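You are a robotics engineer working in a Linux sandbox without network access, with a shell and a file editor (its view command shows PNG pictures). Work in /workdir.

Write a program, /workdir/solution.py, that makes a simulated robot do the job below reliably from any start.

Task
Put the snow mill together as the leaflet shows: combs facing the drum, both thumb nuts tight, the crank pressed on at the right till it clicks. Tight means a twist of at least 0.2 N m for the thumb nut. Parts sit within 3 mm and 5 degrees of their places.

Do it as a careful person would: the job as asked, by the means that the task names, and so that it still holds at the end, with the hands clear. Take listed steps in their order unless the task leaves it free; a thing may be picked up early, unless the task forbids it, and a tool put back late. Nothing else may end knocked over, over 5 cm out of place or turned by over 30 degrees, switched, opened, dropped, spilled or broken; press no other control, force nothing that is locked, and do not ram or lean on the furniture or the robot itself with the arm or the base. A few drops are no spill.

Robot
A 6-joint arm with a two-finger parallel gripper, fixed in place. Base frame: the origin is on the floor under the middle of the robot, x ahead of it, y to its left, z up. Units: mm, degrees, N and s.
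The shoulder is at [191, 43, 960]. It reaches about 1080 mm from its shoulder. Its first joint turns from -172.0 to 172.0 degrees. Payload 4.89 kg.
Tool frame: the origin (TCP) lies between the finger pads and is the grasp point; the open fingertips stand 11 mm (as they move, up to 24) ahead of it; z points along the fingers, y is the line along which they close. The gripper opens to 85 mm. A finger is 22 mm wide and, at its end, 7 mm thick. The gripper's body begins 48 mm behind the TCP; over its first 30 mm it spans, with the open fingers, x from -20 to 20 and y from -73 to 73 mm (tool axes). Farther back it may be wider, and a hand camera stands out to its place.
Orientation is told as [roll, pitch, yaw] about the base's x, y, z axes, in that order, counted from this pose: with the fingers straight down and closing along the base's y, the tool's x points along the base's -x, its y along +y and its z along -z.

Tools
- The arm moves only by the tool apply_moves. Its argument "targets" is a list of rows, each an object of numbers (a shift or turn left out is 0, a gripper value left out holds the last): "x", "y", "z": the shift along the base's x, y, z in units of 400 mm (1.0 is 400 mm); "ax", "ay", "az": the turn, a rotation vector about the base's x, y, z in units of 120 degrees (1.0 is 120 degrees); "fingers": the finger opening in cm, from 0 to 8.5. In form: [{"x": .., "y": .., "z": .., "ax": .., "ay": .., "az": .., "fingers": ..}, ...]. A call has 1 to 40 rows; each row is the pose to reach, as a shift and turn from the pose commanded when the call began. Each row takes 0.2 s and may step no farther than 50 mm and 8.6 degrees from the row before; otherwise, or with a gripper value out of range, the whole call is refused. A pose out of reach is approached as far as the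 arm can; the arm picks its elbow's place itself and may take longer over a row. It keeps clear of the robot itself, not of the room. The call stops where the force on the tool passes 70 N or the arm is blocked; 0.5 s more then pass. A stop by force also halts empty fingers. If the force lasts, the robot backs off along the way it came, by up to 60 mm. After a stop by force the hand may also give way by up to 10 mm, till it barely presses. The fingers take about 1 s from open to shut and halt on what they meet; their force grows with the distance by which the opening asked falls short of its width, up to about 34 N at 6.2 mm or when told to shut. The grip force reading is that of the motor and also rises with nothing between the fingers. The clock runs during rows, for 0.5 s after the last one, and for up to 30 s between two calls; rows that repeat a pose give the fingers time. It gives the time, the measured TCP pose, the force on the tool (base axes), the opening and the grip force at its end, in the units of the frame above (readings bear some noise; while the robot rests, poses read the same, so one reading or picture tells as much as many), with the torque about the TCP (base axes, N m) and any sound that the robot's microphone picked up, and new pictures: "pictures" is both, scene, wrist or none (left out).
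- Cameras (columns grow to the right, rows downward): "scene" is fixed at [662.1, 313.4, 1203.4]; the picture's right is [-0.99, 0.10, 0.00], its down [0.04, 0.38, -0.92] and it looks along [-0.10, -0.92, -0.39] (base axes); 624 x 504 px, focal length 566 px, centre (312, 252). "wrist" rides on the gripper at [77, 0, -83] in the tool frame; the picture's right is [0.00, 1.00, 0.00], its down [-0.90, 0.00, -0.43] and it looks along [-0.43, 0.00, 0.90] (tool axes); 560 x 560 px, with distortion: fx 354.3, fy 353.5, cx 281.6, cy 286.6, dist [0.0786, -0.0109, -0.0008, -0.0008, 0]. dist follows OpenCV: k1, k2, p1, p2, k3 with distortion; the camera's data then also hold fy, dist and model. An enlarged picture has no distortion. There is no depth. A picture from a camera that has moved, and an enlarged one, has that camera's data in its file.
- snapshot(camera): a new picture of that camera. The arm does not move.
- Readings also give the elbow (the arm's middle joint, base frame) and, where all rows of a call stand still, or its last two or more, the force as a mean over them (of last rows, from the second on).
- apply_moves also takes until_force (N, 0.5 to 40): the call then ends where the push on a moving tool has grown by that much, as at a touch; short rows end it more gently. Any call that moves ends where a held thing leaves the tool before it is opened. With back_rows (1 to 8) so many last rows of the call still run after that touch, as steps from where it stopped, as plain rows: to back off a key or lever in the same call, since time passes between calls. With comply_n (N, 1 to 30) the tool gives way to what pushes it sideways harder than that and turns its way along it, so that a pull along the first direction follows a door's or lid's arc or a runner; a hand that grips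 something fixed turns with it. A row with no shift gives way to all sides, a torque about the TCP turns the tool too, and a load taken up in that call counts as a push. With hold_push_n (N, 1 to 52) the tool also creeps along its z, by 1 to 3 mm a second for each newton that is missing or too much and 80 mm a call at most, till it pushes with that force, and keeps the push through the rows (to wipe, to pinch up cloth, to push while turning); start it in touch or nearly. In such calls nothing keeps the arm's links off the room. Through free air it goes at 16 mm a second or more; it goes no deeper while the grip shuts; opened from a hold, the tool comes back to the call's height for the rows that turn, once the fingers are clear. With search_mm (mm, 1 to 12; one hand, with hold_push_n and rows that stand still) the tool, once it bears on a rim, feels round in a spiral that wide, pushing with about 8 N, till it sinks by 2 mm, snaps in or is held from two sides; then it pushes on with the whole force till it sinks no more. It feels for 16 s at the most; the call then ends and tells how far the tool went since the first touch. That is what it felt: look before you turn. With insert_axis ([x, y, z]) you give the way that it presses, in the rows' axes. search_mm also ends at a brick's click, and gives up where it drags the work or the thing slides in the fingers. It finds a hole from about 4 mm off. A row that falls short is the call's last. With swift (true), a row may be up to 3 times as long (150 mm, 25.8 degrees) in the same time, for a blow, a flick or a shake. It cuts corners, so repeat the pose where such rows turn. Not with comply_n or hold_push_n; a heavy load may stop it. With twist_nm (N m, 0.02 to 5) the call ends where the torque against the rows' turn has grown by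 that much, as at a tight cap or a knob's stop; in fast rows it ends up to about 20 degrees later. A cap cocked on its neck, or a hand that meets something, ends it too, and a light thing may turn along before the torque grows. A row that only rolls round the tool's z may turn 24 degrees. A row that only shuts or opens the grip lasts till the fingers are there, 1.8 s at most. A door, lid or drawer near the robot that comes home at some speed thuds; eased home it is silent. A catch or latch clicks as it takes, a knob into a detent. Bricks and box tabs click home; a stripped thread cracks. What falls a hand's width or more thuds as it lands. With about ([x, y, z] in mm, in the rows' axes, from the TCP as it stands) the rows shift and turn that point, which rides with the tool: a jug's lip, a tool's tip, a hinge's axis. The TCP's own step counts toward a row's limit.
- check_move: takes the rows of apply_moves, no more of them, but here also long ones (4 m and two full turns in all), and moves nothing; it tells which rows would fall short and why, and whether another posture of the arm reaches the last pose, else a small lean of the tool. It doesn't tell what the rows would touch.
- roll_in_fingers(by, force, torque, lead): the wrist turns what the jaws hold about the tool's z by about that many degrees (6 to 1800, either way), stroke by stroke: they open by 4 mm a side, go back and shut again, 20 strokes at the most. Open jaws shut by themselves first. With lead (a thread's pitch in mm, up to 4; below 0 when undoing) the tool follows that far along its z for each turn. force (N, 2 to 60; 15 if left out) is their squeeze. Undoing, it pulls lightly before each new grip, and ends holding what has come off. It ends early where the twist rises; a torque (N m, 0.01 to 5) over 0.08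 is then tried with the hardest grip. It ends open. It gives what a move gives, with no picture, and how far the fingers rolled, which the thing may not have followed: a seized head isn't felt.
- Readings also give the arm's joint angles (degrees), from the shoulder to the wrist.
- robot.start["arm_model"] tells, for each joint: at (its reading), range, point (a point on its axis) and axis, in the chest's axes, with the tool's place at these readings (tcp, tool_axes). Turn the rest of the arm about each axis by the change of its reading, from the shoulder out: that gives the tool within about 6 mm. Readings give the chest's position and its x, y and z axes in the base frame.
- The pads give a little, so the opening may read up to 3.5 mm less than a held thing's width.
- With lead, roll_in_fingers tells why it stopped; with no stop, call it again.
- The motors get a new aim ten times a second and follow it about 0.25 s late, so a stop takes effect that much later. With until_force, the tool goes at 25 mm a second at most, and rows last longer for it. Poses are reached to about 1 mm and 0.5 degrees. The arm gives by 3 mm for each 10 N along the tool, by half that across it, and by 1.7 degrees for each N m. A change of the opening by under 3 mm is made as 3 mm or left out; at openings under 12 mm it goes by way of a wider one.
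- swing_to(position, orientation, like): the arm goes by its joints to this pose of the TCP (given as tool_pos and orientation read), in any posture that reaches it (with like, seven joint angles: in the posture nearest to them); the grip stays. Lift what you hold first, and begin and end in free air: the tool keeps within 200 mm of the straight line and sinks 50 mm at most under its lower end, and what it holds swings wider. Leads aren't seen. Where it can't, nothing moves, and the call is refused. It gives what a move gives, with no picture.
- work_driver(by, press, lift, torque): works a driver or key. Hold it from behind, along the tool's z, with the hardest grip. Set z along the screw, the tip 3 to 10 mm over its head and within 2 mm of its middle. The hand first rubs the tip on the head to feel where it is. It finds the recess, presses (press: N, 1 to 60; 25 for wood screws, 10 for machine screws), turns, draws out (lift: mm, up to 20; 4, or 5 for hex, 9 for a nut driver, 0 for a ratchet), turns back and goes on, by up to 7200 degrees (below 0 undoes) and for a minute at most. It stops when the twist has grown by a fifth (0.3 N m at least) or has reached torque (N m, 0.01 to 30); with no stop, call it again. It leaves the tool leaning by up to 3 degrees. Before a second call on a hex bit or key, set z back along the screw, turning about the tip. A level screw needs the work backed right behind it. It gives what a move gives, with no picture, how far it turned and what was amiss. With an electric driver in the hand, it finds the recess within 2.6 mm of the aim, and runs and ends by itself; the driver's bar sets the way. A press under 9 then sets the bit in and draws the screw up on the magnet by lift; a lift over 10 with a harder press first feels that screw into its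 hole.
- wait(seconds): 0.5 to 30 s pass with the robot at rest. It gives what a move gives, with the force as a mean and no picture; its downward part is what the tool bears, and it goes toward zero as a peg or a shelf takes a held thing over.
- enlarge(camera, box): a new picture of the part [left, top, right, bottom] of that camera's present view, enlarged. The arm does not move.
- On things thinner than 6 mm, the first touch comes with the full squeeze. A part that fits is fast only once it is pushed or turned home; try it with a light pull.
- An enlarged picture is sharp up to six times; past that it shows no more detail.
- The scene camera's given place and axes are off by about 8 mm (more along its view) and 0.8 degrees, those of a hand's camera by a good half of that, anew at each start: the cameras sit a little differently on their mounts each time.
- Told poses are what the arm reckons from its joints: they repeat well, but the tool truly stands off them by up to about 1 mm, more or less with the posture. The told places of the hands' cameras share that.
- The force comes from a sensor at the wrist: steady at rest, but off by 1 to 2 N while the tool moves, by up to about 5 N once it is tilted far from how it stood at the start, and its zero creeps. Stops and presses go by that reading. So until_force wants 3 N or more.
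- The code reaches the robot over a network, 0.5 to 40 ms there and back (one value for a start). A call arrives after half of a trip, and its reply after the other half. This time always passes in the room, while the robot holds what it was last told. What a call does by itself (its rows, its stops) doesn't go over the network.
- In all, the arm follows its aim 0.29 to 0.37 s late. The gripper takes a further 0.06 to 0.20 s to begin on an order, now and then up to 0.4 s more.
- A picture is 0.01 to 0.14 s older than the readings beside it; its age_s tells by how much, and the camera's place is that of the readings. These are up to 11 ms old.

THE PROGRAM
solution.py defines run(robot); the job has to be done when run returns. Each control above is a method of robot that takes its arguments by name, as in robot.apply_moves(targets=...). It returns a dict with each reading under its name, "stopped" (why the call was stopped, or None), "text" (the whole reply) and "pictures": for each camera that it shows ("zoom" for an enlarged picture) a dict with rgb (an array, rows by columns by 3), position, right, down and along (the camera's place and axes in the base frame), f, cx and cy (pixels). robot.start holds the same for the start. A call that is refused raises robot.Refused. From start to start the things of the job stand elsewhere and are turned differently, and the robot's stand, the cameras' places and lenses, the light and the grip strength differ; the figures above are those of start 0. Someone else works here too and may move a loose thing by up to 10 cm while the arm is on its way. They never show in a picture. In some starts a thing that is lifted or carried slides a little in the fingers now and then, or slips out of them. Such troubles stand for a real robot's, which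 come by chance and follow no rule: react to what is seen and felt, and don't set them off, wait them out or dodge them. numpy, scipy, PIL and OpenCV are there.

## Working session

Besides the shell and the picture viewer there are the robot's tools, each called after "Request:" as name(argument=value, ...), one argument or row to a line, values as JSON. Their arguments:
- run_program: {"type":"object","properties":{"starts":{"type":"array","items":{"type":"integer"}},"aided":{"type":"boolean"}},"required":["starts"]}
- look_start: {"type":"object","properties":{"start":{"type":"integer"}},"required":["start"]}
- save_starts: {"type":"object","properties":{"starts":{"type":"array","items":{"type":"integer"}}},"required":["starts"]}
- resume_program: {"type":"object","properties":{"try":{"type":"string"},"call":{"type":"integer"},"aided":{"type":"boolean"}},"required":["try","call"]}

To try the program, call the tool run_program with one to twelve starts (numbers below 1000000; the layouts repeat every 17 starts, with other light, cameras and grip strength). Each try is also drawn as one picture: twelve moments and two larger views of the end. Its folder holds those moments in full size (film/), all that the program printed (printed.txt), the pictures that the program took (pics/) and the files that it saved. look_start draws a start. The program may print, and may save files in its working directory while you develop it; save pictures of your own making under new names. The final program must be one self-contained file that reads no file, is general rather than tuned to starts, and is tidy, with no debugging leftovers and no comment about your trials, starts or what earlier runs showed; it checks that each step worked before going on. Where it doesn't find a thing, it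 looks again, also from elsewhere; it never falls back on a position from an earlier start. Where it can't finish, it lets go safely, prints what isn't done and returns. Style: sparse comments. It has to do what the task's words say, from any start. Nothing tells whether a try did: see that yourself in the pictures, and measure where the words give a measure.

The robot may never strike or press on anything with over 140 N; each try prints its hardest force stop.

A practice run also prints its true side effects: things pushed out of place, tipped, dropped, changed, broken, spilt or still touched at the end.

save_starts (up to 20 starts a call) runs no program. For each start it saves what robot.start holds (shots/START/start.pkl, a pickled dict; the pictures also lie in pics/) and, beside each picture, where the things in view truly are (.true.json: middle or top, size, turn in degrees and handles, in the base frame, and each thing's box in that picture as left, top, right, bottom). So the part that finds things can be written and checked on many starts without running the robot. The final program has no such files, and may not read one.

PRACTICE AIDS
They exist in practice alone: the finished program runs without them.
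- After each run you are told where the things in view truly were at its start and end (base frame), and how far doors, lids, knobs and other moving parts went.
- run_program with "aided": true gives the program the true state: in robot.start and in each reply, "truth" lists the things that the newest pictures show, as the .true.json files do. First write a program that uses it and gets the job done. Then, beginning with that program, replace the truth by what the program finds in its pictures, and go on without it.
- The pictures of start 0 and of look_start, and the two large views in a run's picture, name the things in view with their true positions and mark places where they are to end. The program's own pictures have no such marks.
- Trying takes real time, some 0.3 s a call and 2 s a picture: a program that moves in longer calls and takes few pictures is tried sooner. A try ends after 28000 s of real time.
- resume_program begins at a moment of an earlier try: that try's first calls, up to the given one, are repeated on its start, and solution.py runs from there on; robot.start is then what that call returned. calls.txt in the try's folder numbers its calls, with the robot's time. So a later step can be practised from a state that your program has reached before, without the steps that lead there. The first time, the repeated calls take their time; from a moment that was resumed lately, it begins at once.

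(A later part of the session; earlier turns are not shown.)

```bash
cd /workdir; cat src/a_geom.py src/b_models.py
```

```text
"""Assembles the snow mill. Lengths are in mm, angles in degrees, poses are 4x4 matrices."""
import collections
import functools
import itertools

import cv2
import numpy as np
from scipy import ndimage, optimize
from scipy.sparse import csgraph, csr_matrix
from scipy.spatial.distance import cdist
from scipy.spatial.transform import Rotation


# ---------------------------------------------------------------- geometry

def pose(x=0.0, y=0.0, z=0.0, yaw=0.0, pitch=0.0, roll=0.0):
    T = np.eye(4)
    T[:3, :3] = Rotation.from_euler("xyz", [roll, pitch, yaw], degrees=True).as_matrix()
    T[:3, 3] = x, y, z
    return T


def twist(v):
    """Pose from a shift and a rotation vector."""
    T = np.eye(4)
    T[:3, :3] = cv2.Rodrigues(np.radians(np.asarray(v[3:6], float)))[0]
    T[:3, 3] = v[:3]
    return T


def untwist(T):
    return np.r_[T[:3, 3], Rotation.from_matrix(T[:3, :3]).as_rotvec(degrees=True)]


def inv(T):
    return np.linalg.inv(T)


def carry(T, points):
    return np.asarray(points, float) @ T[:3, :3].T + T[:3, 3]


def shifted(T, shift):
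    T = T.copy()
    T[:3, 3] += shift
    return T


def unit(v):
    return v / np.maximum(np.linalg.norm(v, axis=-1, keepdims=True), 1e-9)


def cross(a, b):
    return np.array([a[1] * b[2] - a[2] * b[1], a[2] * b[0] - a[0] * b[2], a[0] * b[1] - a[1] * b[0]])


def wrap(angle):
    return (angle + 180.0) % 360.0 - 180.0


def heading(T):
    return np.degrees(np.arctan2(T[1, 0], T[0, 0]))


def raised(T, height):
    return shifted(T, [0, 0, height])


def gap(A, B):
    """Distance and angle between two poses."""
    v = untwist(inv(A) @ B)
    return np.linalg.norm(v[:3]), np.linalg.norm(v[3:])


class Prism:
    """A convex outline drawn out along an axis. A hollow one is edges only, a clear one hides nothing."""

    def __init__(self, outline, low, high, axis=2, smooth=False, hollow=False, clear=False, weight=1.0):
        self.smooth, self.hollow, self.clear, self.weight = smooth, hollow, clear, weight
        o = np.array(outline, float)
        after = np.roll(o, -1, 0)
        if np.sum(o[:, 0] * after[:, 1] - o[:, 1] * after[:, 0]) < 0:
            o = o[::-1]
        axes = np.delete(np.eye(3), axis, 0)
        side = unit(np.roll(o, -1, 0) - o)
        low, high = sorted((low, high))
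        self.up = np.eye(3)[axis]
        self.sides = np.c_[side[:, 1], -side[:, 0]] @ axes
        self.foot, self.top = o @ axes + self.up * low, o @ axes + self.up * high
        self.corners = np.vstack([self.foot, self.top])
        self.normals = np.vstack([self.sides, self.up, -self.up])
        self.offsets = np.r_[np.sum(self.sides * self.foot, 1), high, -low]

    def edges(self):
        """Each edge's ends, the normals of its faces, and whether it shows in outline only."""
        for k in range(len(self.foot)):
            yield self.top[k], self.top[(k + 1) % len(self.foot)], self.sides[k], self.up, False
            if not self.hollow:
                yield self.foot[k], self.foot[(k + 1) % len(self.foot)], self.sides[k], -self.up, False
                yield self.foot[k], self.top[k], self.sides[k - 1], self.sides[k], self.smooth

    def distance(self, points):
        """A lower bound of each point's distance, negative inside."""
        return np.max(points @ self.normals.T - self.offsets, axis=1)


def box(x0, x1, y0, y1, z0, z1, **kind):
    return Prism([(x0, y0), (x1, y0), (x1, y1), (x0, y1)], z0, z1, **kind)


def rod(radius, low, high, at=(0, 0), axis=2, **kind):
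    a = np.arange(24) * np.pi / 12
    return Prism(np.c_[np.cos(a), np.sin(a)] * radius * 1.005 + at, low, high, axis, smooth=True, **kind)


def bevelled(x0, x1, y0, y1, c):
    return [(x0 + c, y0), (x1 - c, y0), (x1, y0 + c), (x1, y1 - c),
            (x1 - c, y1), (x0 + c, y1), (x0, y1 - c), (x0, y0 + c)]


class Model:
    """A union of prisms, with points sampled along its edges."""

    def __init__(self, prisms, step=2.0):
        self.solids = [p for p in prisms if not p.hollow]
        self.corners = np.vstack([p.corners for p in prisms])
        self.low, self.high = self.corners.min(0), self.corners.max(0)
        self.middle = (self.low + self.high) / 2
        self.radius = np.linalg.norm(self.corners - self.middle, axis=1).max()
        rows = []
        for prism in prisms:
            for a, b, n1, n2, soft in prism.edges():
                length = np.linalg.norm(b - a)
                count = max(1, int(length / step))
                at = (np.arange(count)[:, None] + 0.5) / count
                rest = np.r_[(b - a) / length, n1, n2, soft, prism.hollow, prism.weight * length / count]
                rows.append(np.c_[a + at * (b - a), np.tile(rest, (count, 1))])
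        rows = np.vstack(rows)
        self.frame = np.vstack([rows[:, :3], self.corners, [s.corners.mean(0) for s in self.solids]])
        p, n1, n2 = rows[:, 0:3], rows[:, 6:9], rows[:, 9:12]
        filled = sum(self.distance(p + 0.2 * unit(d)) < 0 for d in (n1 - n2, n2 - n1, n1 + n2))
        rows = rows[((filled % 2 == 0) | (rows[:, 13] > 0)) & (rows[:, 14] > 0)]
        self.points, self.tangents, self.n1, self.n2 = (rows[:, k:k + 3] for k in (0, 3, 6, 9))
        self.soft, self.weights = rows[:, 12] > 0, rows[:, 14]

    def distance(self, points):
        return np.min([s.distance(points) for s in self.solids], axis=0)

    def nearness(self, points, limit):
        """How near the points come, told up to the limit."""
        points = points[np.all((points > self.low - limit) & (points < self.high + limit), axis=1)]
        return min(limit, self.distance(points).min()) if len(points) else limit

    def hides(self, points, eye, slack=-0.12):
        """Which points are hidden from the eye, both in the model's frame."""
        hidden = np.zeros(len(points), bool)
        rays, reach = unit(eye - points), np.linalg.norm(eye - points, axis=1)
        for s in (s for s in self.solids if not s.clear):
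            rate = rays @ s.normals.T
            t = (s.offsets + slack - points @ s.normals.T) / np.where(np.abs(rate) < 1e-9, 1e-9, rate)
            enter = np.where(rate <= -1e-9, t, 0).max(1)
            leave = np.where(rate > -1e-9, t, np.inf).min(1)
            hidden |= np.maximum(enter, 0) < np.minimum(leave, reach)
        return hidden

    def showing(self, eye):
        """Indices of the edge points that the eye sees."""
        rays = unit(eye - self.points)
        a, b = np.sum(rays * self.n1, 1), np.sum(rays * self.n2, 1)
        index = np.flatnonzero(np.where(self.soft, a * b <= 0, np.maximum(a, b) > 0))
        return index[~self.hides(self.points[index], eye)]


def clearance(a, A, b, B, limit):
    """The room between two placed models, told up to the limit."""
    if np.linalg.norm(carry(A, a.middle) - carry(B, b.middle)) > a.radius + b.radius + limit:
        return limit
    T = inv(B) @ A
    return a.nearness(carry(inv(T), b.frame), b.nearness(carry(T, a.frame), limit))


# ---------------------------------------------------------------- the kit
# Each part is drawn as it sits in the mill: x to the right, y to the back, z up.

TABLE = 740.0
SIDES = (1, -1)
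OPEN = 85.0
STUD = np.array([38.2, 78.4])


def mill_shape():
    parts = [box(-74, 74, -94, 63.8, 0, 5.8, weight=0.5), box(-46.7, 46.7, 44.7, 49.5, 5.8, 72, weight=0.5)]
    for s in SIDES:
        parts += [box(-40.2, 40.2, s * 34, s * 46, 70.7, 120), box(s * 40.2, s * 52.1, -46, 46, 70.7, 84),
                  box(s * 46.7, s * 53.7, -49.5, 49.5, 5.8, 72, weight=0.5),
                  box(s * 25.8, s * 50.7, s * 46, s * 90.5, 109.3, 120, weight=0.4),
                  rod(2.95, 120, 134.6, s * STUD), box(s * 41, s * 46, -62.1, 44.7, 60.7, 66.4, weight=0.5)]
        for t in SIDES:
            parts += [box(s * 40.2, s * 52.1, t * 12.7, t * 46, 84, 120),
                      box(s * 36.2, s * 40.2, t * 24.6, t * 28.4, 70.7, 116.9, weight=0.3)]
    return Model(parts, 2.5)


def block_shape(height, groove_up):
    """A bearing or a keeper: an H that straddles the wall, with a groove for the shaft."""
    def level(outline):
        return [(y, z if groove_up else height - z) for y, z in outline]

    def wing(t, y):
        return [(t * 5.4, 0), (t * (y - 1), 0), (t * y, 1), (t * y, height - 1),
                (t * (y - 1), height), (t * 5.4, height)]

    floor = height - (5.25 if groove_up else 4.3)
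    parts = [Prism(level([(-2.7, 0), (2.7, 0), (2.7, floor), (-2.7, floor)]), -9.6, 9.6, 0)]
    for t in SIDES:
        parts += [Prism(level([(t * 2.7, 0), (t * 5.4, 0), (t * 5.4, floor + 2.6), (t * 2.7, floor)]), -9.6, 9.6, 0),
                  Prism(wing(t, 12.1), -6.6, 6.6, 0)]
        parts += [Prism(wing(t, 16), s * 6.6, s * 9.6, 0) for s in SIDES]
    return Model(parts, 1.0)


def comb_shape():
    tooth = [(2, 0), (17, 0), (17, 19.9), (2, 35.9)]
    return Model([box(-39.5, 39.5, -2, 2, 0, 41), box(-12, 12, -2, 2, 41, 59.9)]
                 + [Prism(tooth, x - 2, x + 2, 0) for x in (-21, -7, 7, 21)], 1.5)


def hopper_shape():
    parts = []
    for s in SIDES:
        parts += [box(-39, 39, s * 36.3, s * 39, 3.4, 49.7), box(s * 36.3, s * 39, -36.3, 36.3, 3.4, 49.7),
                  box(s * 36.3, s * 56.2, -46, 46, 0, 3.4), box(-36.3, 36.3, s * 36.3, s * 46, 0, 3.4),
                  box(s * 25.1, s * 51.2, s * 46, s * 91.3, 0, 3.4), rod(4, 0, 3.4, s * STUD, hollow=True)]
    return Model(parts, 2.5)


def drum_shape():
    return Model([rod(5, -59.4, 77.3, axis=0), rod(11, -35.5, 35.5, axis=0)]
                 + [rod(16.5, x - 2, x + 2, axis=0, weight=0.15) for x in (-28, -14, 0, 14, 28)], 1.5)


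def rest_shape():
    parts = [box(-56, 56, -20, 20, 0, 5)]
    for s in SIDES:
        parts += [box(s * 41.3, s * 51.1, -6.2, 6.2, 5, 28)]
        parts += [box(s * 41.3, s * 51.1, t * 6.2, t * 18, 5, 35) for t in SIDES]
    return Model(parts)


MILL = mill_shape()
TOWER = Model(MILL.solids[1:], 20)
BEARING = block_shape(16.0, True)
KEEPER = block_shape(19.4, False)
COMB = comb_shape()
HOPPER = hopper_shape()
DRUM = drum_shape()
REST = rest_shape()
DRAWER = Model([Prism(bevelled(-44, 44, -44, 44, 4), 0, 51.6, smooth=True),
                Prism(bevelled(-41.2, 41.2, -41.2, 41.2, 3), 0, 51.6, hollow=True),
                box(-6, 6, -63.6, -44, 13.3, 44.8, weight=0.6)], 2.5)
SCREEN = Model([box(-44.4, 44.4, -44.4, 44.4, 0, 2.7), box(-19.9, 19.9, -54.5, -44.4, 0, 2.7),
                box(-5.6, 5.6, -68.5, -48.6, 0, 21.7, weight=0.5)], 2.5)
NUT = Model([rod(13.6, 5.8, 19), rod(8, 0, 5.8, weight=0), rod(3.3, 0, 19, hollow=True, weight=2)], 1.0)
LID = Model([box(-41, 41, -41, 41, 8.4, 11), box(-35, 35, -35, 35, 0, 8.4, weight=0.3),
             rod(10.8, 11, 31.5, weight=0.5)], 2.5)
CRANK = Model([rod(11, 0, 23, axis=0), box(17.1, 22.1, 0, 71.8, -6.8, 6.8),
               rod(10.9, 29, 56.5, (64.6, 0), 0, weight=0.4), rod(6.5, 22.1, 59.5, (64.6, 0), 0, weight=0)], 1.5)
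LEAFLET = Model([Prism([(0, 0), (164.5, 262.5), (165.5, 262), (1, -0.5)], -209.5, 209.5, 0)], 6.0)


def fingertip(width):
    """How far the fingertips stand ahead of the TCP at this opening."""
    return np.sqrt(57.15 ** 2 - (width / 2 - 5.25) ** 2) - 32.9


@functools.lru_cache(maxsize=None)
def gripper_shape(width):
    y, tip = width / 2, fingertip(width)
    elbow = (58 + 0.14 * width, -68 - 0.27 * width)
    pad = [(-11, tip - 37.5), (11, tip - 37.5), (11, tip - 2.7), (8.5, tip), (-8.5, tip), (-11, tip - 2.7)]
    parts = [box(-20, 20, -42, 42, -100, -48, weight=0), rod(39, -200, -100, weight=0),
             box(-58, -30, -15, 15, -126, -81, weight=0),
             Prism([(38, -135), (98, -116), (88, -82), (64, -93), (38, -118)], -15, 15, 1, weight=0, clear=True)]
    for s in SIDES:
        link = [(y - 1, tip - 37.5), (y + 16, tip - 36), (y + 33, tip - 46), (elbow[0] + 6, elbow[1]),
                (elbow[0], elbow[1] - 8), (8, -80)]
        parts += [Prism(pad, s * y, s * (y + 6.6), 1),
                  box(-8, 8, s * (y + 6.6), s * (y + 13.5), tip - 38, tip - 6.5, weight=0),
                  Prism([(s * a, b) for a, b in link], -19.5, 19.5, 0, weight=0)]
    return Model(parts, 3.0)


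def gripper(width):
    return gripper_shape(round(min(float(width), OPEN) * 5) / 5)
```

```bash
cd /workdir; cat src/c_vision.py src/d_arm.py
```

```text
# ---------------------------------------------------------------- vision

class View:
    """An undistorted picture, with the camera's pose and, for the hand camera, the tool's."""

    def __init__(self, picture, camera, tool=None, width=None):
        self.rgb = np.ascontiguousarray(picture["rgb"])
        self.f, self.centre = picture["f"], np.array([picture["cx"], picture["cy"]]) - 0.5
        self.camera, self.tool, self.width = camera, tool, width
        self.size = np.array(self.rgb.shape[1::-1])
        self.image = cv2.GaussianBlur(self.rgb.astype(np.float32), (0, 0), 0.8)
        steps = np.linalg.norm(np.diff(self.image, axis=1), axis=2)
        self.grain, self.fields = max(0.6, float(np.median(steps[steps > 0.05]))), {}

    def project(self, local):
        return local[..., :2] / np.maximum(local[..., 2:], 1.0) * self.f + self.centre

    def pixel(self, points):
        return self.project(carry(inv(self.camera), points))

    def inside(self, pixels, border=4):
        return np.all((pixels >= border) & (pixels < self.size - border - 1), axis=-1)

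    def shows(self, model, T):
        return self.inside(self.pixel(carry(T, model.frame[::16]))).any()

    def hand(self):
        return [] if self.tool is None else [(gripper(self.width), self.tool)]

    def mask(self, things):
        """The pixels that these (model, pose) pairs cover."""
        mask = np.zeros(self.rgb.shape[:2], np.uint8)
        for model, T in things:
            for solid in model.solids:
                local = carry(inv(self.camera) @ T, solid.corners)
                if local[:, 2].min() > 8:
                    cv2.fillConvexPoly(mask, cv2.convexHull(np.int32(self.project(local).round())), 1)
        return mask

    def field(self, shrink, blur):
        """The direction field, in hundredths."""
        if (shrink, blur) not in self.fields:
            small = cv2.resize(self.image, None, fx=1 / shrink, fy=1 / shrink, interpolation=cv2.INTER_AREA)
            if shrink > 1:
                small = cv2.GaussianBlur(small, (0, 0), 0.7)
            field = cv2.resize(direction_field(small, 2.5 * self.grain, blur), tuple(self.size))
            self.fields[shrink, blur] = np.int8(np.round(100 * field))
        return self.fields[shrink, blur]

    def nearest_edges(self, pixels, normals, radius):
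        """For each pixel, the offset along its normal to the likeliest edge, and that edge's weight."""
        stride = 0.5 if radius < 8 else 1.0
        offsets = np.arange(-radius - 2, radius + 2.01, stride)
        along = normals[:, ::-1] * [-1, 1]
        at = (pixels[:, None, None] + offsets[:, None, None] * normals[:, None, None]
              + np.arange(-2, 3)[:, None] * along[:, None, None]).reshape(len(pixels), -1, 2)
        strip = cv2.remap(self.image, at.astype(np.float32), None, cv2.INTER_LINEAR, borderMode=cv2.BORDER_REPLICATE)
        strip = strip.reshape(len(pixels), len(offsets), 5, 3).mean(2)
        slope = np.linalg.norm(strip[:, 2:] - strip[:, :-2], axis=2) / (2 * stride)
        left, mid, right, offsets = slope[:, :-2], slope[:, 1:-1], slope[:, 2:], offsets[2:-2]
        strength = mid / (mid + 5 * self.grain) * ((mid > left) & (mid >= right) & (mid > 1.6 * self.grain))
        best = np.arange(len(pixels)), np.argmax(strength * np.exp(-1.4 * (offsets / radius) ** 2), axis=1)
        bend = np.minimum(left[best] - 2 * mid[best] + right[best], -1e-6)
        return offsets[best[1]] + np.clip(0.5 * (left - right)[best] / bend, -1, 1) * stride, strength[best]


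def direction_field(image, floor, blur):
    """Edge directions as doubled-angle vectors, near 1 long on any clear edge."""
    gx, gy = (cv2.Sobel(image, cv2.CV_32F, k, 1 - k, scale=0.125) for k in (1, 0))
    xx, yy, xy = (cv2.transform(a * b, np.ones((1, 3))) for a, b in ((gx, gx), (gy, gy), (gx, gy)))
    return cv2.GaussianBlur(np.dstack([xx - yy, 2 * xy]) / (xx + yy + floor ** 2)[..., None], (0, 0), blur)


class Outline:
    """The edges of a model that a view should show, given the things that may hide them."""

    def __init__(self, view, model, T, others=(), hand=True, border=4):
        eye = view.camera[:3, 3]
        index = model.showing(carry(inv(T), eye))
        world = carry(T, model.points[index])
        keep = view.inside(view.pixel(world), border)
        keep &= np.abs(np.sum(unit(eye - world) * (model.tangents[index] @ T[:3, :3].T), 1)) < 0.97
        sight = unit(carry(T, model.middle) - eye)
        for other, O in list(others) + (view.hand() if hand else []):
            if np.linalg.norm(cross(carry(O, other.middle) - eye, sight)) < other.radius + model.radius:
                keep[keep] = ~other.hides(carry(inv(O), world[keep]), carry(inv(O), eye), slack=0.2)
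        index = index[keep]
        self.view, self.points = view, model.points[index]
        self.tangents, self.weights = model.tangents[index], model.weights[index]
        self.scale = view.f / np.linalg.norm(carry(T, model.middle) - eye)

    def project(self, local, pick=slice(None)):
        """Pixels and edge normals for one model-to-camera transform, or for a stack of them."""
        turn, shift = np.swapaxes(local[..., :3, :3], -1, -2), local[..., None, :3, 3]
        pixels = self.view.project(self.points[pick] @ turn + shift)
        ahead = self.view.project((self.points[pick] + 0.1 * self.tangents[pick]) @ turn + shift)
        return pixels, unit(ahead - pixels)[..., ::-1] * [-1, 1]

    def match(self, poses, blur):
        """Weighted sum of the edge evidence for each of a stack of poses."""
        pick = slice(None, None, 1 + len(self.points) // 160)
        pixels, n = self.project(inv(self.view.camera) @ poses, pick)
        col, row = np.moveaxis(np.clip(pixels.round().astype(int), 0, self.view.size - 1), -1, 0)
        shrink = max(1, round(self.scale / 2.2))
        field = self.view.field(shrink, max(0.7, round(blur * self.scale / shrink * 2) / 2))[row, col] / 100
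        evidence = field[..., 0] * (n[..., 0] ** 2 - n[..., 1] ** 2) + field[..., 1] * 2 * n[..., 0] * n[..., 1]
        return evidence * self.view.inside(pixels) @ self.weights[pick] * pick.step


def grid(*axes):
    """Twists on a grid; each axis is (index, reach, step)."""
    twists = np.zeros((1, 6))
    for index, reach, step in axes:
        values = np.arange(-round(reach / step), round(reach / step) + 1) * step
        twists = (twists[:, None] + values[:, None] * np.eye(6)[index]).reshape(-1, 6)
    stack = np.tile(np.eye(4), (len(twists), 1, 1))
    stack[:, :3, :3] = Rotation.from_rotvec(twists[:, 3:], degrees=True).as_matrix()
    stack[:, :3, 3] = twists[:, :3]
    return stack


def best_match(views, model, T, poses, others=(), blur=0.5):
    """The pose near T that the pictures bear out best, and its score."""
    outlines = [o for o in (Outline(v, model, T, others) for v in views if v.shows(model, T)) if len(o.points)]
    if not outlines:
        return T, 0.0
    seen = max(sum(o.weights.sum() for o in outlines), 0.12 * model.weights.sum())
    scores = sum(o.match(poses, blur) for o in outlines) / seen
    return poses[np.argmax(scores)], float(scores.max())


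def adjust(outlines, place, sigma, reaches):
    """Robust least squares on edge distances. place(x) gives each outline's model-to-camera transform."""
    sigma = np.maximum(np.array(sigma, float), 1e-4)
    x, support = np.zeros(len(sigma)), 0.0
    live = [k for k, o in enumerate(outlines) if len(o.points)]
    for reach in reaches if live else ():
        now, nudged = place(x), [place(x + 0.01 * e) for e in np.eye(len(x))]
        rows = []
        for k in live:
            o = outlines[k]
            pixels, normals = o.project(now[k])
            radius = int(reach * o.scale + 2)
            miss, strength = o.view.nearest_edges(pixels, normals, radius)
            moved = o.project(np.array([n[k] for n in nudged]))[0]
            slopes = np.sum((moved - pixels) * normals, 2).T / 0.01
            noise = np.full(len(miss), 0.5 + 0.08 * o.scale)
            rows.append(np.c_[miss, strength, o.weights, noise, np.full(len(miss), radius), slopes])
        rows = np.vstack(rows)
        (miss, strength, length, noise, radius), J = rows[:, :5].T, rows[:, 5:]
        step = np.zeros(len(x))
        for k in range(7):
            error = miss - J @ step
            w = strength * length / 6 / noise ** 2 / (1 + (error / np.maximum(noise, radius / (1.5 + k))) ** 2) ** 2
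            step = np.linalg.solve(J.T @ (J * w[:, None]) + np.diag(sigma ** -2), J.T @ (w * miss) - x / sigma ** 2)
        x = x + step
        support = np.sum(length * ((np.abs(miss - J @ step) < 1.5 * noise) & (strength > 0))) / length.sum()
    return x, float(support)


def refine(views, model, T, sigma, others=(), reaches=(1.5, 0.8, 0.4, 0.2), axes=None):
    """Fits a model's pose. sigma gives its freedom along and about the axes (default: level, at its middle)."""
    if axes is None:
        axes = pose(*carry(T, model.middle))
    rest, views = inv(axes) @ T, [v for v in views if v.shows(model, T)]
    outlines = [Outline(v, model, T, others) for v in views]
    eyes = [inv(v.camera) @ axes for v in views]
    x, support = adjust(outlines, lambda x: [e @ twist(x) @ rest for e in eyes], sigma, reaches)
    return axes @ twist(x) @ rest, support


def placed(model, lying, x, y, z, yaw):
    """The pose of a model that lies as given, with its middle over a point."""
    return pose(x, y, z, yaw) @ pose(*-carry(lying, model.middle)[:2]) @ lying


class TableMap:
    """Pictures laid onto level planes over a patch of the table, for finding shapes at any place and turn."""

    STEP, BINS, MARGIN = 2.0, 12, 60

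    def __init__(self, views, origin, xs, ys, others=()):
        self.views, self.origin, self.corner = views, origin, np.array([xs[0], ys[0]])
        self.size = tuple(int(2 * (high - low) / self.STEP) for low, high in (xs, ys))
        self.clear = [1 - cv2.dilate(v.mask(list(others) + v.hand()), np.ones((7, 7))) for v in views]
        self.levels = {}

    def laid(self, height):
        """Each picture on the plane at this height, with a mask of where it shows that plane."""
        for view, clear in zip(self.views, self.clear):
            A = inv(view.camera) @ self.origin @ pose(*self.corner, height)
            K = np.array([[view.f, 0, view.centre[0]], [0, view.f, view.centre[1]], [0, 0, 1]])
            H = K @ np.c_[A[:3, :2] * self.STEP / 2, A[:3, 3]]
            size, flags = self.size, cv2.WARP_INVERSE_MAP | cv2.INTER_LINEAR
            seen = cv2.erode(cv2.warpPerspective(clear, H, size, flags=flags), np.ones((5, 5)))
            yield view, cv2.warpPerspective(view.image, H, size, flags=flags), seen.astype(np.float32)

    def level(self, height):
        if height not in self.levels:
            total, count = 0.0, 0.35
            for view, image, seen in self.laid(height):
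                total = total + direction_field(image, 3.5 * view.grain, 0.8)[::2, ::2] * seen[::2, ::2, None]
                count = count + seen[::2, ::2]
            field = np.pad(total / count[..., None], ((self.MARGIN,) * 2,) * 2 + ((0, 0),))
            angles = np.arange(self.BINS) * 2 * np.pi / self.BINS
            self.levels[height] = [np.int8(field @ np.float32([np.cos(a), np.sin(a)]) * 100) for a in angles]
        return self.levels[height]

    def find(self, model, lying, period, count):
        """The likeliest poses of a model that lies as given and looks the same after each period of turn."""
        index = model.showing(carry(inv(lying), [0.3, 0.2, 3000]))
        points, along = carry(lying, model.points[index]), model.tangents[index] @ lying[:3, :3].T
        share = np.cumsum(model.weights[index] * (np.hypot(*along[:, :2].T) > 0.6))
        pick = np.searchsorted(share, (np.arange(90) + 0.5) / 90 * share[-1])
        points, along = points[pick], along[pick]
        centre = carry(lying, model.middle) * [1, 1, 0]
        planes = [self.level(int(round(z / 4)) * 4) for z in points[:, 2]]
        rows, cols = np.array(planes[0][0].shape) - 2 * self.MARGIN
        yaws = np.linspace(0, period, int(np.ceil(period / np.clip(170 / model.radius, 2.5, 8))), endpoint=False)
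        peaks = []
        for sector in np.array_split(yaws, max(1, period // 90)):
            best, turn = np.full((rows, cols), -30000, np.int16), np.zeros((rows, cols), np.float32)
            for yaw in sector:
                cells = np.int32(np.round(carry(pose(yaw=yaw), points - centre)[:, :2] / self.STEP)) + self.MARGIN
                bins = np.round((np.degrees(np.arctan2(along[:, 1], along[:, 0])) + yaw + 90) / 180 * self.BINS)
                score = np.zeros((rows, cols), np.int16)
                for plane, (c, r), b in zip(planes, cells, np.int32(bins) % self.BINS):
                    score += plane[b][r:r + rows, c:c + cols]
                turn[score > best] = yaw
                best = np.maximum(best, score)
            r, c = np.nonzero((best == ndimage.maximum_filter(best, 7)) & (best > 700))
            peaks += zip(best[r, c], self.corner[0] + self.STEP * c, self.corner[1] + self.STEP * r, turn[r, c])
        return [self.origin @ placed(model, lying, x, y, 0, yaw) for _, x, y, yaw in sorted(peaks, reverse=True)[:count]]


def teal(rgb):
    hue, saturation, value = np.moveaxis(cv2.cvtColor(cv2.GaussianBlur(rgb, (0, 0), 1), cv2.COLOR_RGB2HSV), -1, 0)
    return (hue > 76) & (hue < 100) & (saturation > 75) & (value > 14)


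def colours(views, model, T, others=()):
    """A placed model's pixels, and how bright each is beside what lies around the model."""
    pixels, shades = [np.zeros((0, 3))], [np.zeros(0)]
    for view in views:
        own, hidden = view.mask([(model, T)]), view.mask(view.hand())
        ring = cv2.dilate(own, np.ones((31, 31))) > (own | hidden)
        for other, O in others:
            if np.linalg.norm(carry(O, other.middle) - view.camera[:3, 3]) < np.linalg.norm((T - view.camera)[:3, 3]):
                hidden |= view.mask([(other, O)])
        if ring.any():
            pixels.append(view.image[own > hidden])
            shades.append(pixels[-1].sum(1) / (np.percentile(view.image[ring].sum(1), 70) + 1))
    return np.vstack(pixels), np.concatenate(shades)


def brassy(pixels, _):
    _, green, blue = pixels[pixels.min(1) < 235].T
    return np.sum((green - blue) / (green + blue + 20) > 0.19) / (len(green) + 1)


def dark(pixels, shades):
    return np.sum(shades < 0.62) / (len(shades) + 1) - brassy(pixels, shades)


def around(model, T, poses):
    """T moved by each of these motions about the model's middle."""
    middle = pose(*carry(T, model.middle))
    return middle @ poses @ inv(middle) @ T


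def propped(views, model, T, others):
    """The pose near T of a part that may lie askew on something."""
    for search, blur in ((grid((0, 4, 2), (1, 4, 2), (2, 10, 2)), 1.2), (grid((3, 20, 4), (4, 20, 4), (5, 8, 4)), 1.0),
                         (grid((0, 2, 1), (1, 2, 1), (2, 3, 1)), 0.8), (grid((3, 6, 2), (4, 6, 2), (5, 4, 2)), 0.6)):
        T = best_match(views, model, T, around(model, T, search), others, blur)[0]
    return refine(views, model, T, [1.5, 1.5, 2, 3, 3, 3], others)[0]


def sighting(view, model, T):
    """Where a model stands by this one picture, however the camera may be off."""
    axes = shifted(view.camera, carry(T, model.middle) - view.camera[:3, 3])
    for search, blur in ((grid((0, 16, 2), (1, 16, 2), (2, 16, 4)), 1.5),
                         (grid((0, 2, 1), (1, 2, 1), (2, 4, 2), (5, 2, 1)), 0.6)):
        T = best_match([view], model, T, axes @ search @ inv(axes) @ T, blur=blur)[0]
    return refine([view], model, T, [2, 2, 3, 0.8, 0.8, 0.8], reaches=(2, 1.5, 1, 0.6, 0.3), axes=axes)


def calibration(views, pads, mill, mount):
    """The mill's pose and the hand camera's mount that suit pictures of the mill and of the finger pads."""
    def remount(mount):
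        for view in views + pads:
            view.camera = view.tool @ mount

    def misfit(x):
        goal = carry(mill @ twist(x[6:]), marks)
        misses = [(carry(tool @ mount @ twist(x[:6]) @ T, marks) - goal) * support ** 2 for tool, T, support in seen]
        return np.r_[np.ravel(misses), x / [4, 4, 4, 0.8, 0.8, 0.8, 8, 8, 10, 0.12, 0.12, 1.5]]

    def place(x):
        eye, moved = inv(mount @ twist(x[:6])), mill @ twist(x[6:12])
        return ([eye @ inv(view.tool) @ shifted(moved, play) for view, play in zip(views, x[13:].reshape(-1, 3))]
                + [eye @ np.diag([1, 1 + x[12] / 100, 1, 1])] * len(pads))

    def pad_outlines():
        return [Outline(view, gripper(view.width), view.tool, hand=False) for view in pads]

    marks = MILL.corners[::25]
    seen = [(view.tool, inv(view.camera) @ T, support) for view in views for T, support in [sighting(view, MILL, mill)]]
    x = optimize.least_squares(misfit, np.zeros(12), loss="soft_l1").x
    mount, mill = mount @ twist(x[:6]), mill @ twist(x[6:])
    remount(mount)
    # Turning about the vertical leaves the camera's height open: the pads settle it.
    lifts = grid((2, 16, 0.5))
    lift = lifts[np.argmax(sum(o.match(o.view.tool @ lifts, 0.4) for o in pad_outlines()))]
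    mount, mill = inv(lift) @ mount, lift @ mill
    for reaches in ((1.5, 1, 0.7), (0.7, 0.4, 0.2)):
        remount(mount)
        sigma = [2, 2, 2, 0.5, 0.5, 0.5, 2, 2, 2, 0.1, 0.1, 0.5, 0.5] + [0.2] * 3 * len(views)
        x, support = adjust([Outline(view, MILL, mill) for view in views] + pad_outlines(), place, sigma, reaches)
        mount, mill = mount @ twist(x[:6]), mill @ twist(x[6:12])
    return mill, mount, support


# ---------------------------------------------------------------- the arm

DOWN = pose(pitch=180)
MOUNT = pose(77, 0, -83, pitch=-25.5) @ pose(yaw=90)
MAST_SWING = -106.3  # past this angle of the first joint the forearm meets the robot's own mast

# spare: how far the arm is from full stretch, from full fold and from the mast
Posture = collections.namedtuple("Posture", "swing roll spare spine")


class Failed(Exception):
    """A step did not work out."""


class Stuck(Exception):
    """Trying again is of no use."""


def tilt(tool):
    return np.degrees(np.arccos(np.clip(-tool[2, 2], -1, 1)))


class Kinematics:
    """Closed-form reach of the arm with its elbow up and its wrist down."""

    def __init__(self, start):
        model = start["arm_model"]
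        live = [k for k, (low, high) in enumerate(model["range"]) if high > low]
        points, axes = (np.array(model[key])[live] for key in ("point", "axis"))
        self.foot = points[0] + start["chest position"]
        self.offsets = (points - points[0]) @ axes[1]
        flat = points - self.offsets[:, None] * axes[1]
        self.upper, self.fore = np.linalg.norm(np.diff(flat[1:4], axis=0), axis=1)
        self.wrist = (points[4] - points[5]) @ axes[4]
        self.hand = (model["tcp"] - points[4]) @ axes[5]

    def solve(self, T):
        x, z = T[:3, 0], T[:3, 2]
        knuckle = T[:3, 3] - self.hand * z
        w = knuckle - self.foot
        swing = np.arctan2(w[1], w[0]) - np.arcsin(min(1.0, self.offsets[4] / np.hypot(w[0], w[1])))
        across = np.array([-np.sin(swing), np.cos(swing), 0])
        inward = unit(cross(across, z))
        wrist = knuckle + self.wrist * inward
        span = wrist - self.foot - self.offsets[4] * across
        length = np.linalg.norm(span)
        along = min(self.upper, (length ** 2 + self.upper ** 2 - self.fore ** 2) / (2 * length))
        elbow = (along * span + np.sqrt(self.upper ** 2 - along ** 2) * cross(span, across)) / length
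        spine = [self.foot + elbow, self.foot + span, self.foot + span - 25 * across, wrist,
                 wrist + 25 * inward, knuckle, knuckle - 25 * z, knuckle + 100 * z]
        mast = np.radians(MAST_SWING - 0.018 * max(0.0, length - 380))
        spare = np.array([self.upper + self.fore - length, length - 175, (swing - mast) * np.hypot(w[0], w[1])])
        roll = np.degrees(np.arctan2(cross(inward, x) @ z, inward @ x))
        return Posture(np.degrees(swing), roll, spare, spine)

    def links(self, T):
        """Points along the middle of the forearm and the wrist."""
        spine = np.array(self.solve(T).spine)
        return np.linspace(spine[:-1], spine[1:], 9).reshape(-1, 3)

    def reaches(self, T, spare=2.0):
        posture = self.solve(T)
        return abs(posture.roll) < 174 and posture.spare.min() > spare

    def nearest(self, T):
        """The pose, shifted sideways as far as the arm needs to reach it."""
        for _ in range(8):
            far, near, mast = np.maximum(2.5 - self.solve(T).spare, 0)
            if max(far, near, mast) < 1:
                break
            out = unit((T[:3, 3] - self.foot) * [1, 1, 0])
            T = shifted(T, (near - far) * out + mast * cross([0, 0, 1], out))
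        return T

    def split(self, T):
        """A pose as position, lean and heading, which blend without passing the wrist's stop."""
        axis = cross(T[:3, 2], [0, 0, 1])
        lean = unit(axis) * np.degrees(np.arctan2(np.linalg.norm(axis), -T[2, 2]))
        posture = self.solve(T)
        counted = posture.swing - posture.roll
        return np.r_[T[:3, 3], lean, counted + wrap(heading(twist(np.r_[0, 0, 0, -lean]) @ T @ DOWN) - counted)]

    def join(self, v):
        return twist(v[:6]) @ pose(yaw=v[6]) @ DOWN

    def line(self, A, B, step=40.0, turn=7.0):
        """Poses after A on the way to B."""
        a, b = self.split(A), self.split(B)
        count = max(1, int(np.ceil(max(np.linalg.norm((b - a)[:3]) / step, np.linalg.norm((b - a)[3:]) / turn))))
        return [self.join(v) for v in np.linspace(a, b, count + 1)[1:]]

    def path(self, poses, step, turn=7.0):
        """The poses after the first, with more between them."""
        return [T for A, B in zip(poses, poses[1:]) for T in self.line(A, B, step, turn)]

    def effort(self, T):
        """How awkward a pose is."""
        posture = self.solve(T)
        return tilt(T) / 6 + (posture.roll / 150) ** 2 + max(0.0, 15 - posture.spare.min()) / 10


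class Arm:
    """The robot's controls in terms of poses."""

    def __init__(self, robot):
        self.robot, self.kin, self.mount, self.sounds = robot, Kinematics(robot.start), MOUNT, ""
        self.note(robot.start)

    def note(self, reply):
        roll, pitch, yaw = reply["orientation"]
        self.tool = pose(*reply["tool_pos"], yaw, pitch, roll) @ DOWN
        self.reply, self.width, self.force = reply, reply["width"], np.array(reply["force"])
        self.sounds += str(reply.get("heard") or "")
        return reply

    def rows(self, poses):
        rows, last = [], np.zeros(3)
        for T in poses:
            turn = untwist(T @ inv(self.tool))[3:]
            last = min(turn, turn - 360 * unit(turn), key=lambda v: np.linalg.norm(v - last))
            step = np.r_[(T[:3, 3] - self.tool[:3, 3]) / 400, last / 120]
            rows.append(dict(zip(("x", "y", "z", "ax", "ay", "az"), map(float, step))))
        return rows

    def can_pass(self, poses):
        """Asks the robot whether it can go through these poses, as far as rows can tell the turn."""
        poses = poses[::-1 - len(poses) // 32][::-1]
        rows = self.rows(self.kin.path([self.tool, *poses], 400, 50))
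        rows = list(itertools.takewhile(lambda row: abs(row["az"]) * 120 < 290, rows))
        try:
            return not self.robot.check_move(targets=rows[:40]).get("would fall short")
        except self.robot.Refused:
            return False

    def follow(self, poses, step=40.0, turn=7.0, **options):
        """Moves through the poses. Tells whether it went all the way."""
        path = self.kin.path([self.tool, *poses], step, turn)
        while path:
            count = 24 if any(gap(self.tool, T)[1] > 160 for T in path[:40]) else 40
            now, path = path[:count], path[count:]
            if self.note(self.robot.apply_moves(targets=self.rows(now), **options))["stopped"]:
                return False
            if gap(self.tool, now[-1])[0] > 8:
                return False
            if path:
                path[:1] = self.kin.line(self.tool, path[0], 45, 7.5)
        return True

    def go(self, *poses, step=40.0):
        if not self.follow(poses, step):
            raise Failed("the arm stopped short: " + str(self.reply["stopped"] or "out of reach"))

    def feel(self, T, force=6.0, step=1.5):
        """Moves till something pushes back. Tells whether it arrived."""
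        return self.follow([T], step, until_force=force)

    def settle(self, T, within=0.25):
        """Works off the play of the joints."""
        for _ in range(4):
            distance, angle = gap(self.tool, T)
            if distance < within and angle < within:
                return
            self.go(T)

    def grip(self, width):
        self.note(self.robot.apply_moves(targets=[{"fingers": float(np.clip(width, 0, OPEN)) / 10}] * 2))

    def rest(self, seconds=0.5):
        self.force = np.array(self.note(self.robot.wait(seconds=seconds))["mean force"])

    def picture(self, points=None):
        """An enlarged picture of these points, or of all that the hand camera sees."""
        optics = self.robot.start["pictures"]["wrist"]
        size = np.array(optics["rgb"].shape[1::-1])
        corner, side = np.zeros(2), size.min()
        if points is not None:
            local = carry(inv(self.tool @ self.mount), points)
            pixels = local[:, :2] / np.maximum(local[:, 2:], 20) * optics["f"] + [optics["cx"], optics["cy"]]
            low, high = np.clip(pixels.min(0), 0, size), np.clip(pixels.max(0), 0, size)
            side = np.clip((high - low).max() * 1.08 + 12, size.min() / 6, size.min())
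            corner = np.clip((low + high - side) / 2, 0, size - side)
        box = [int(v) for v in (*corner, *(corner + side))]
        picture = self.robot.enlarge(camera="wrist", box=box)["pictures"]["zoom"]
        return View(picture, self.tool @ self.mount, self.tool, self.width)
```

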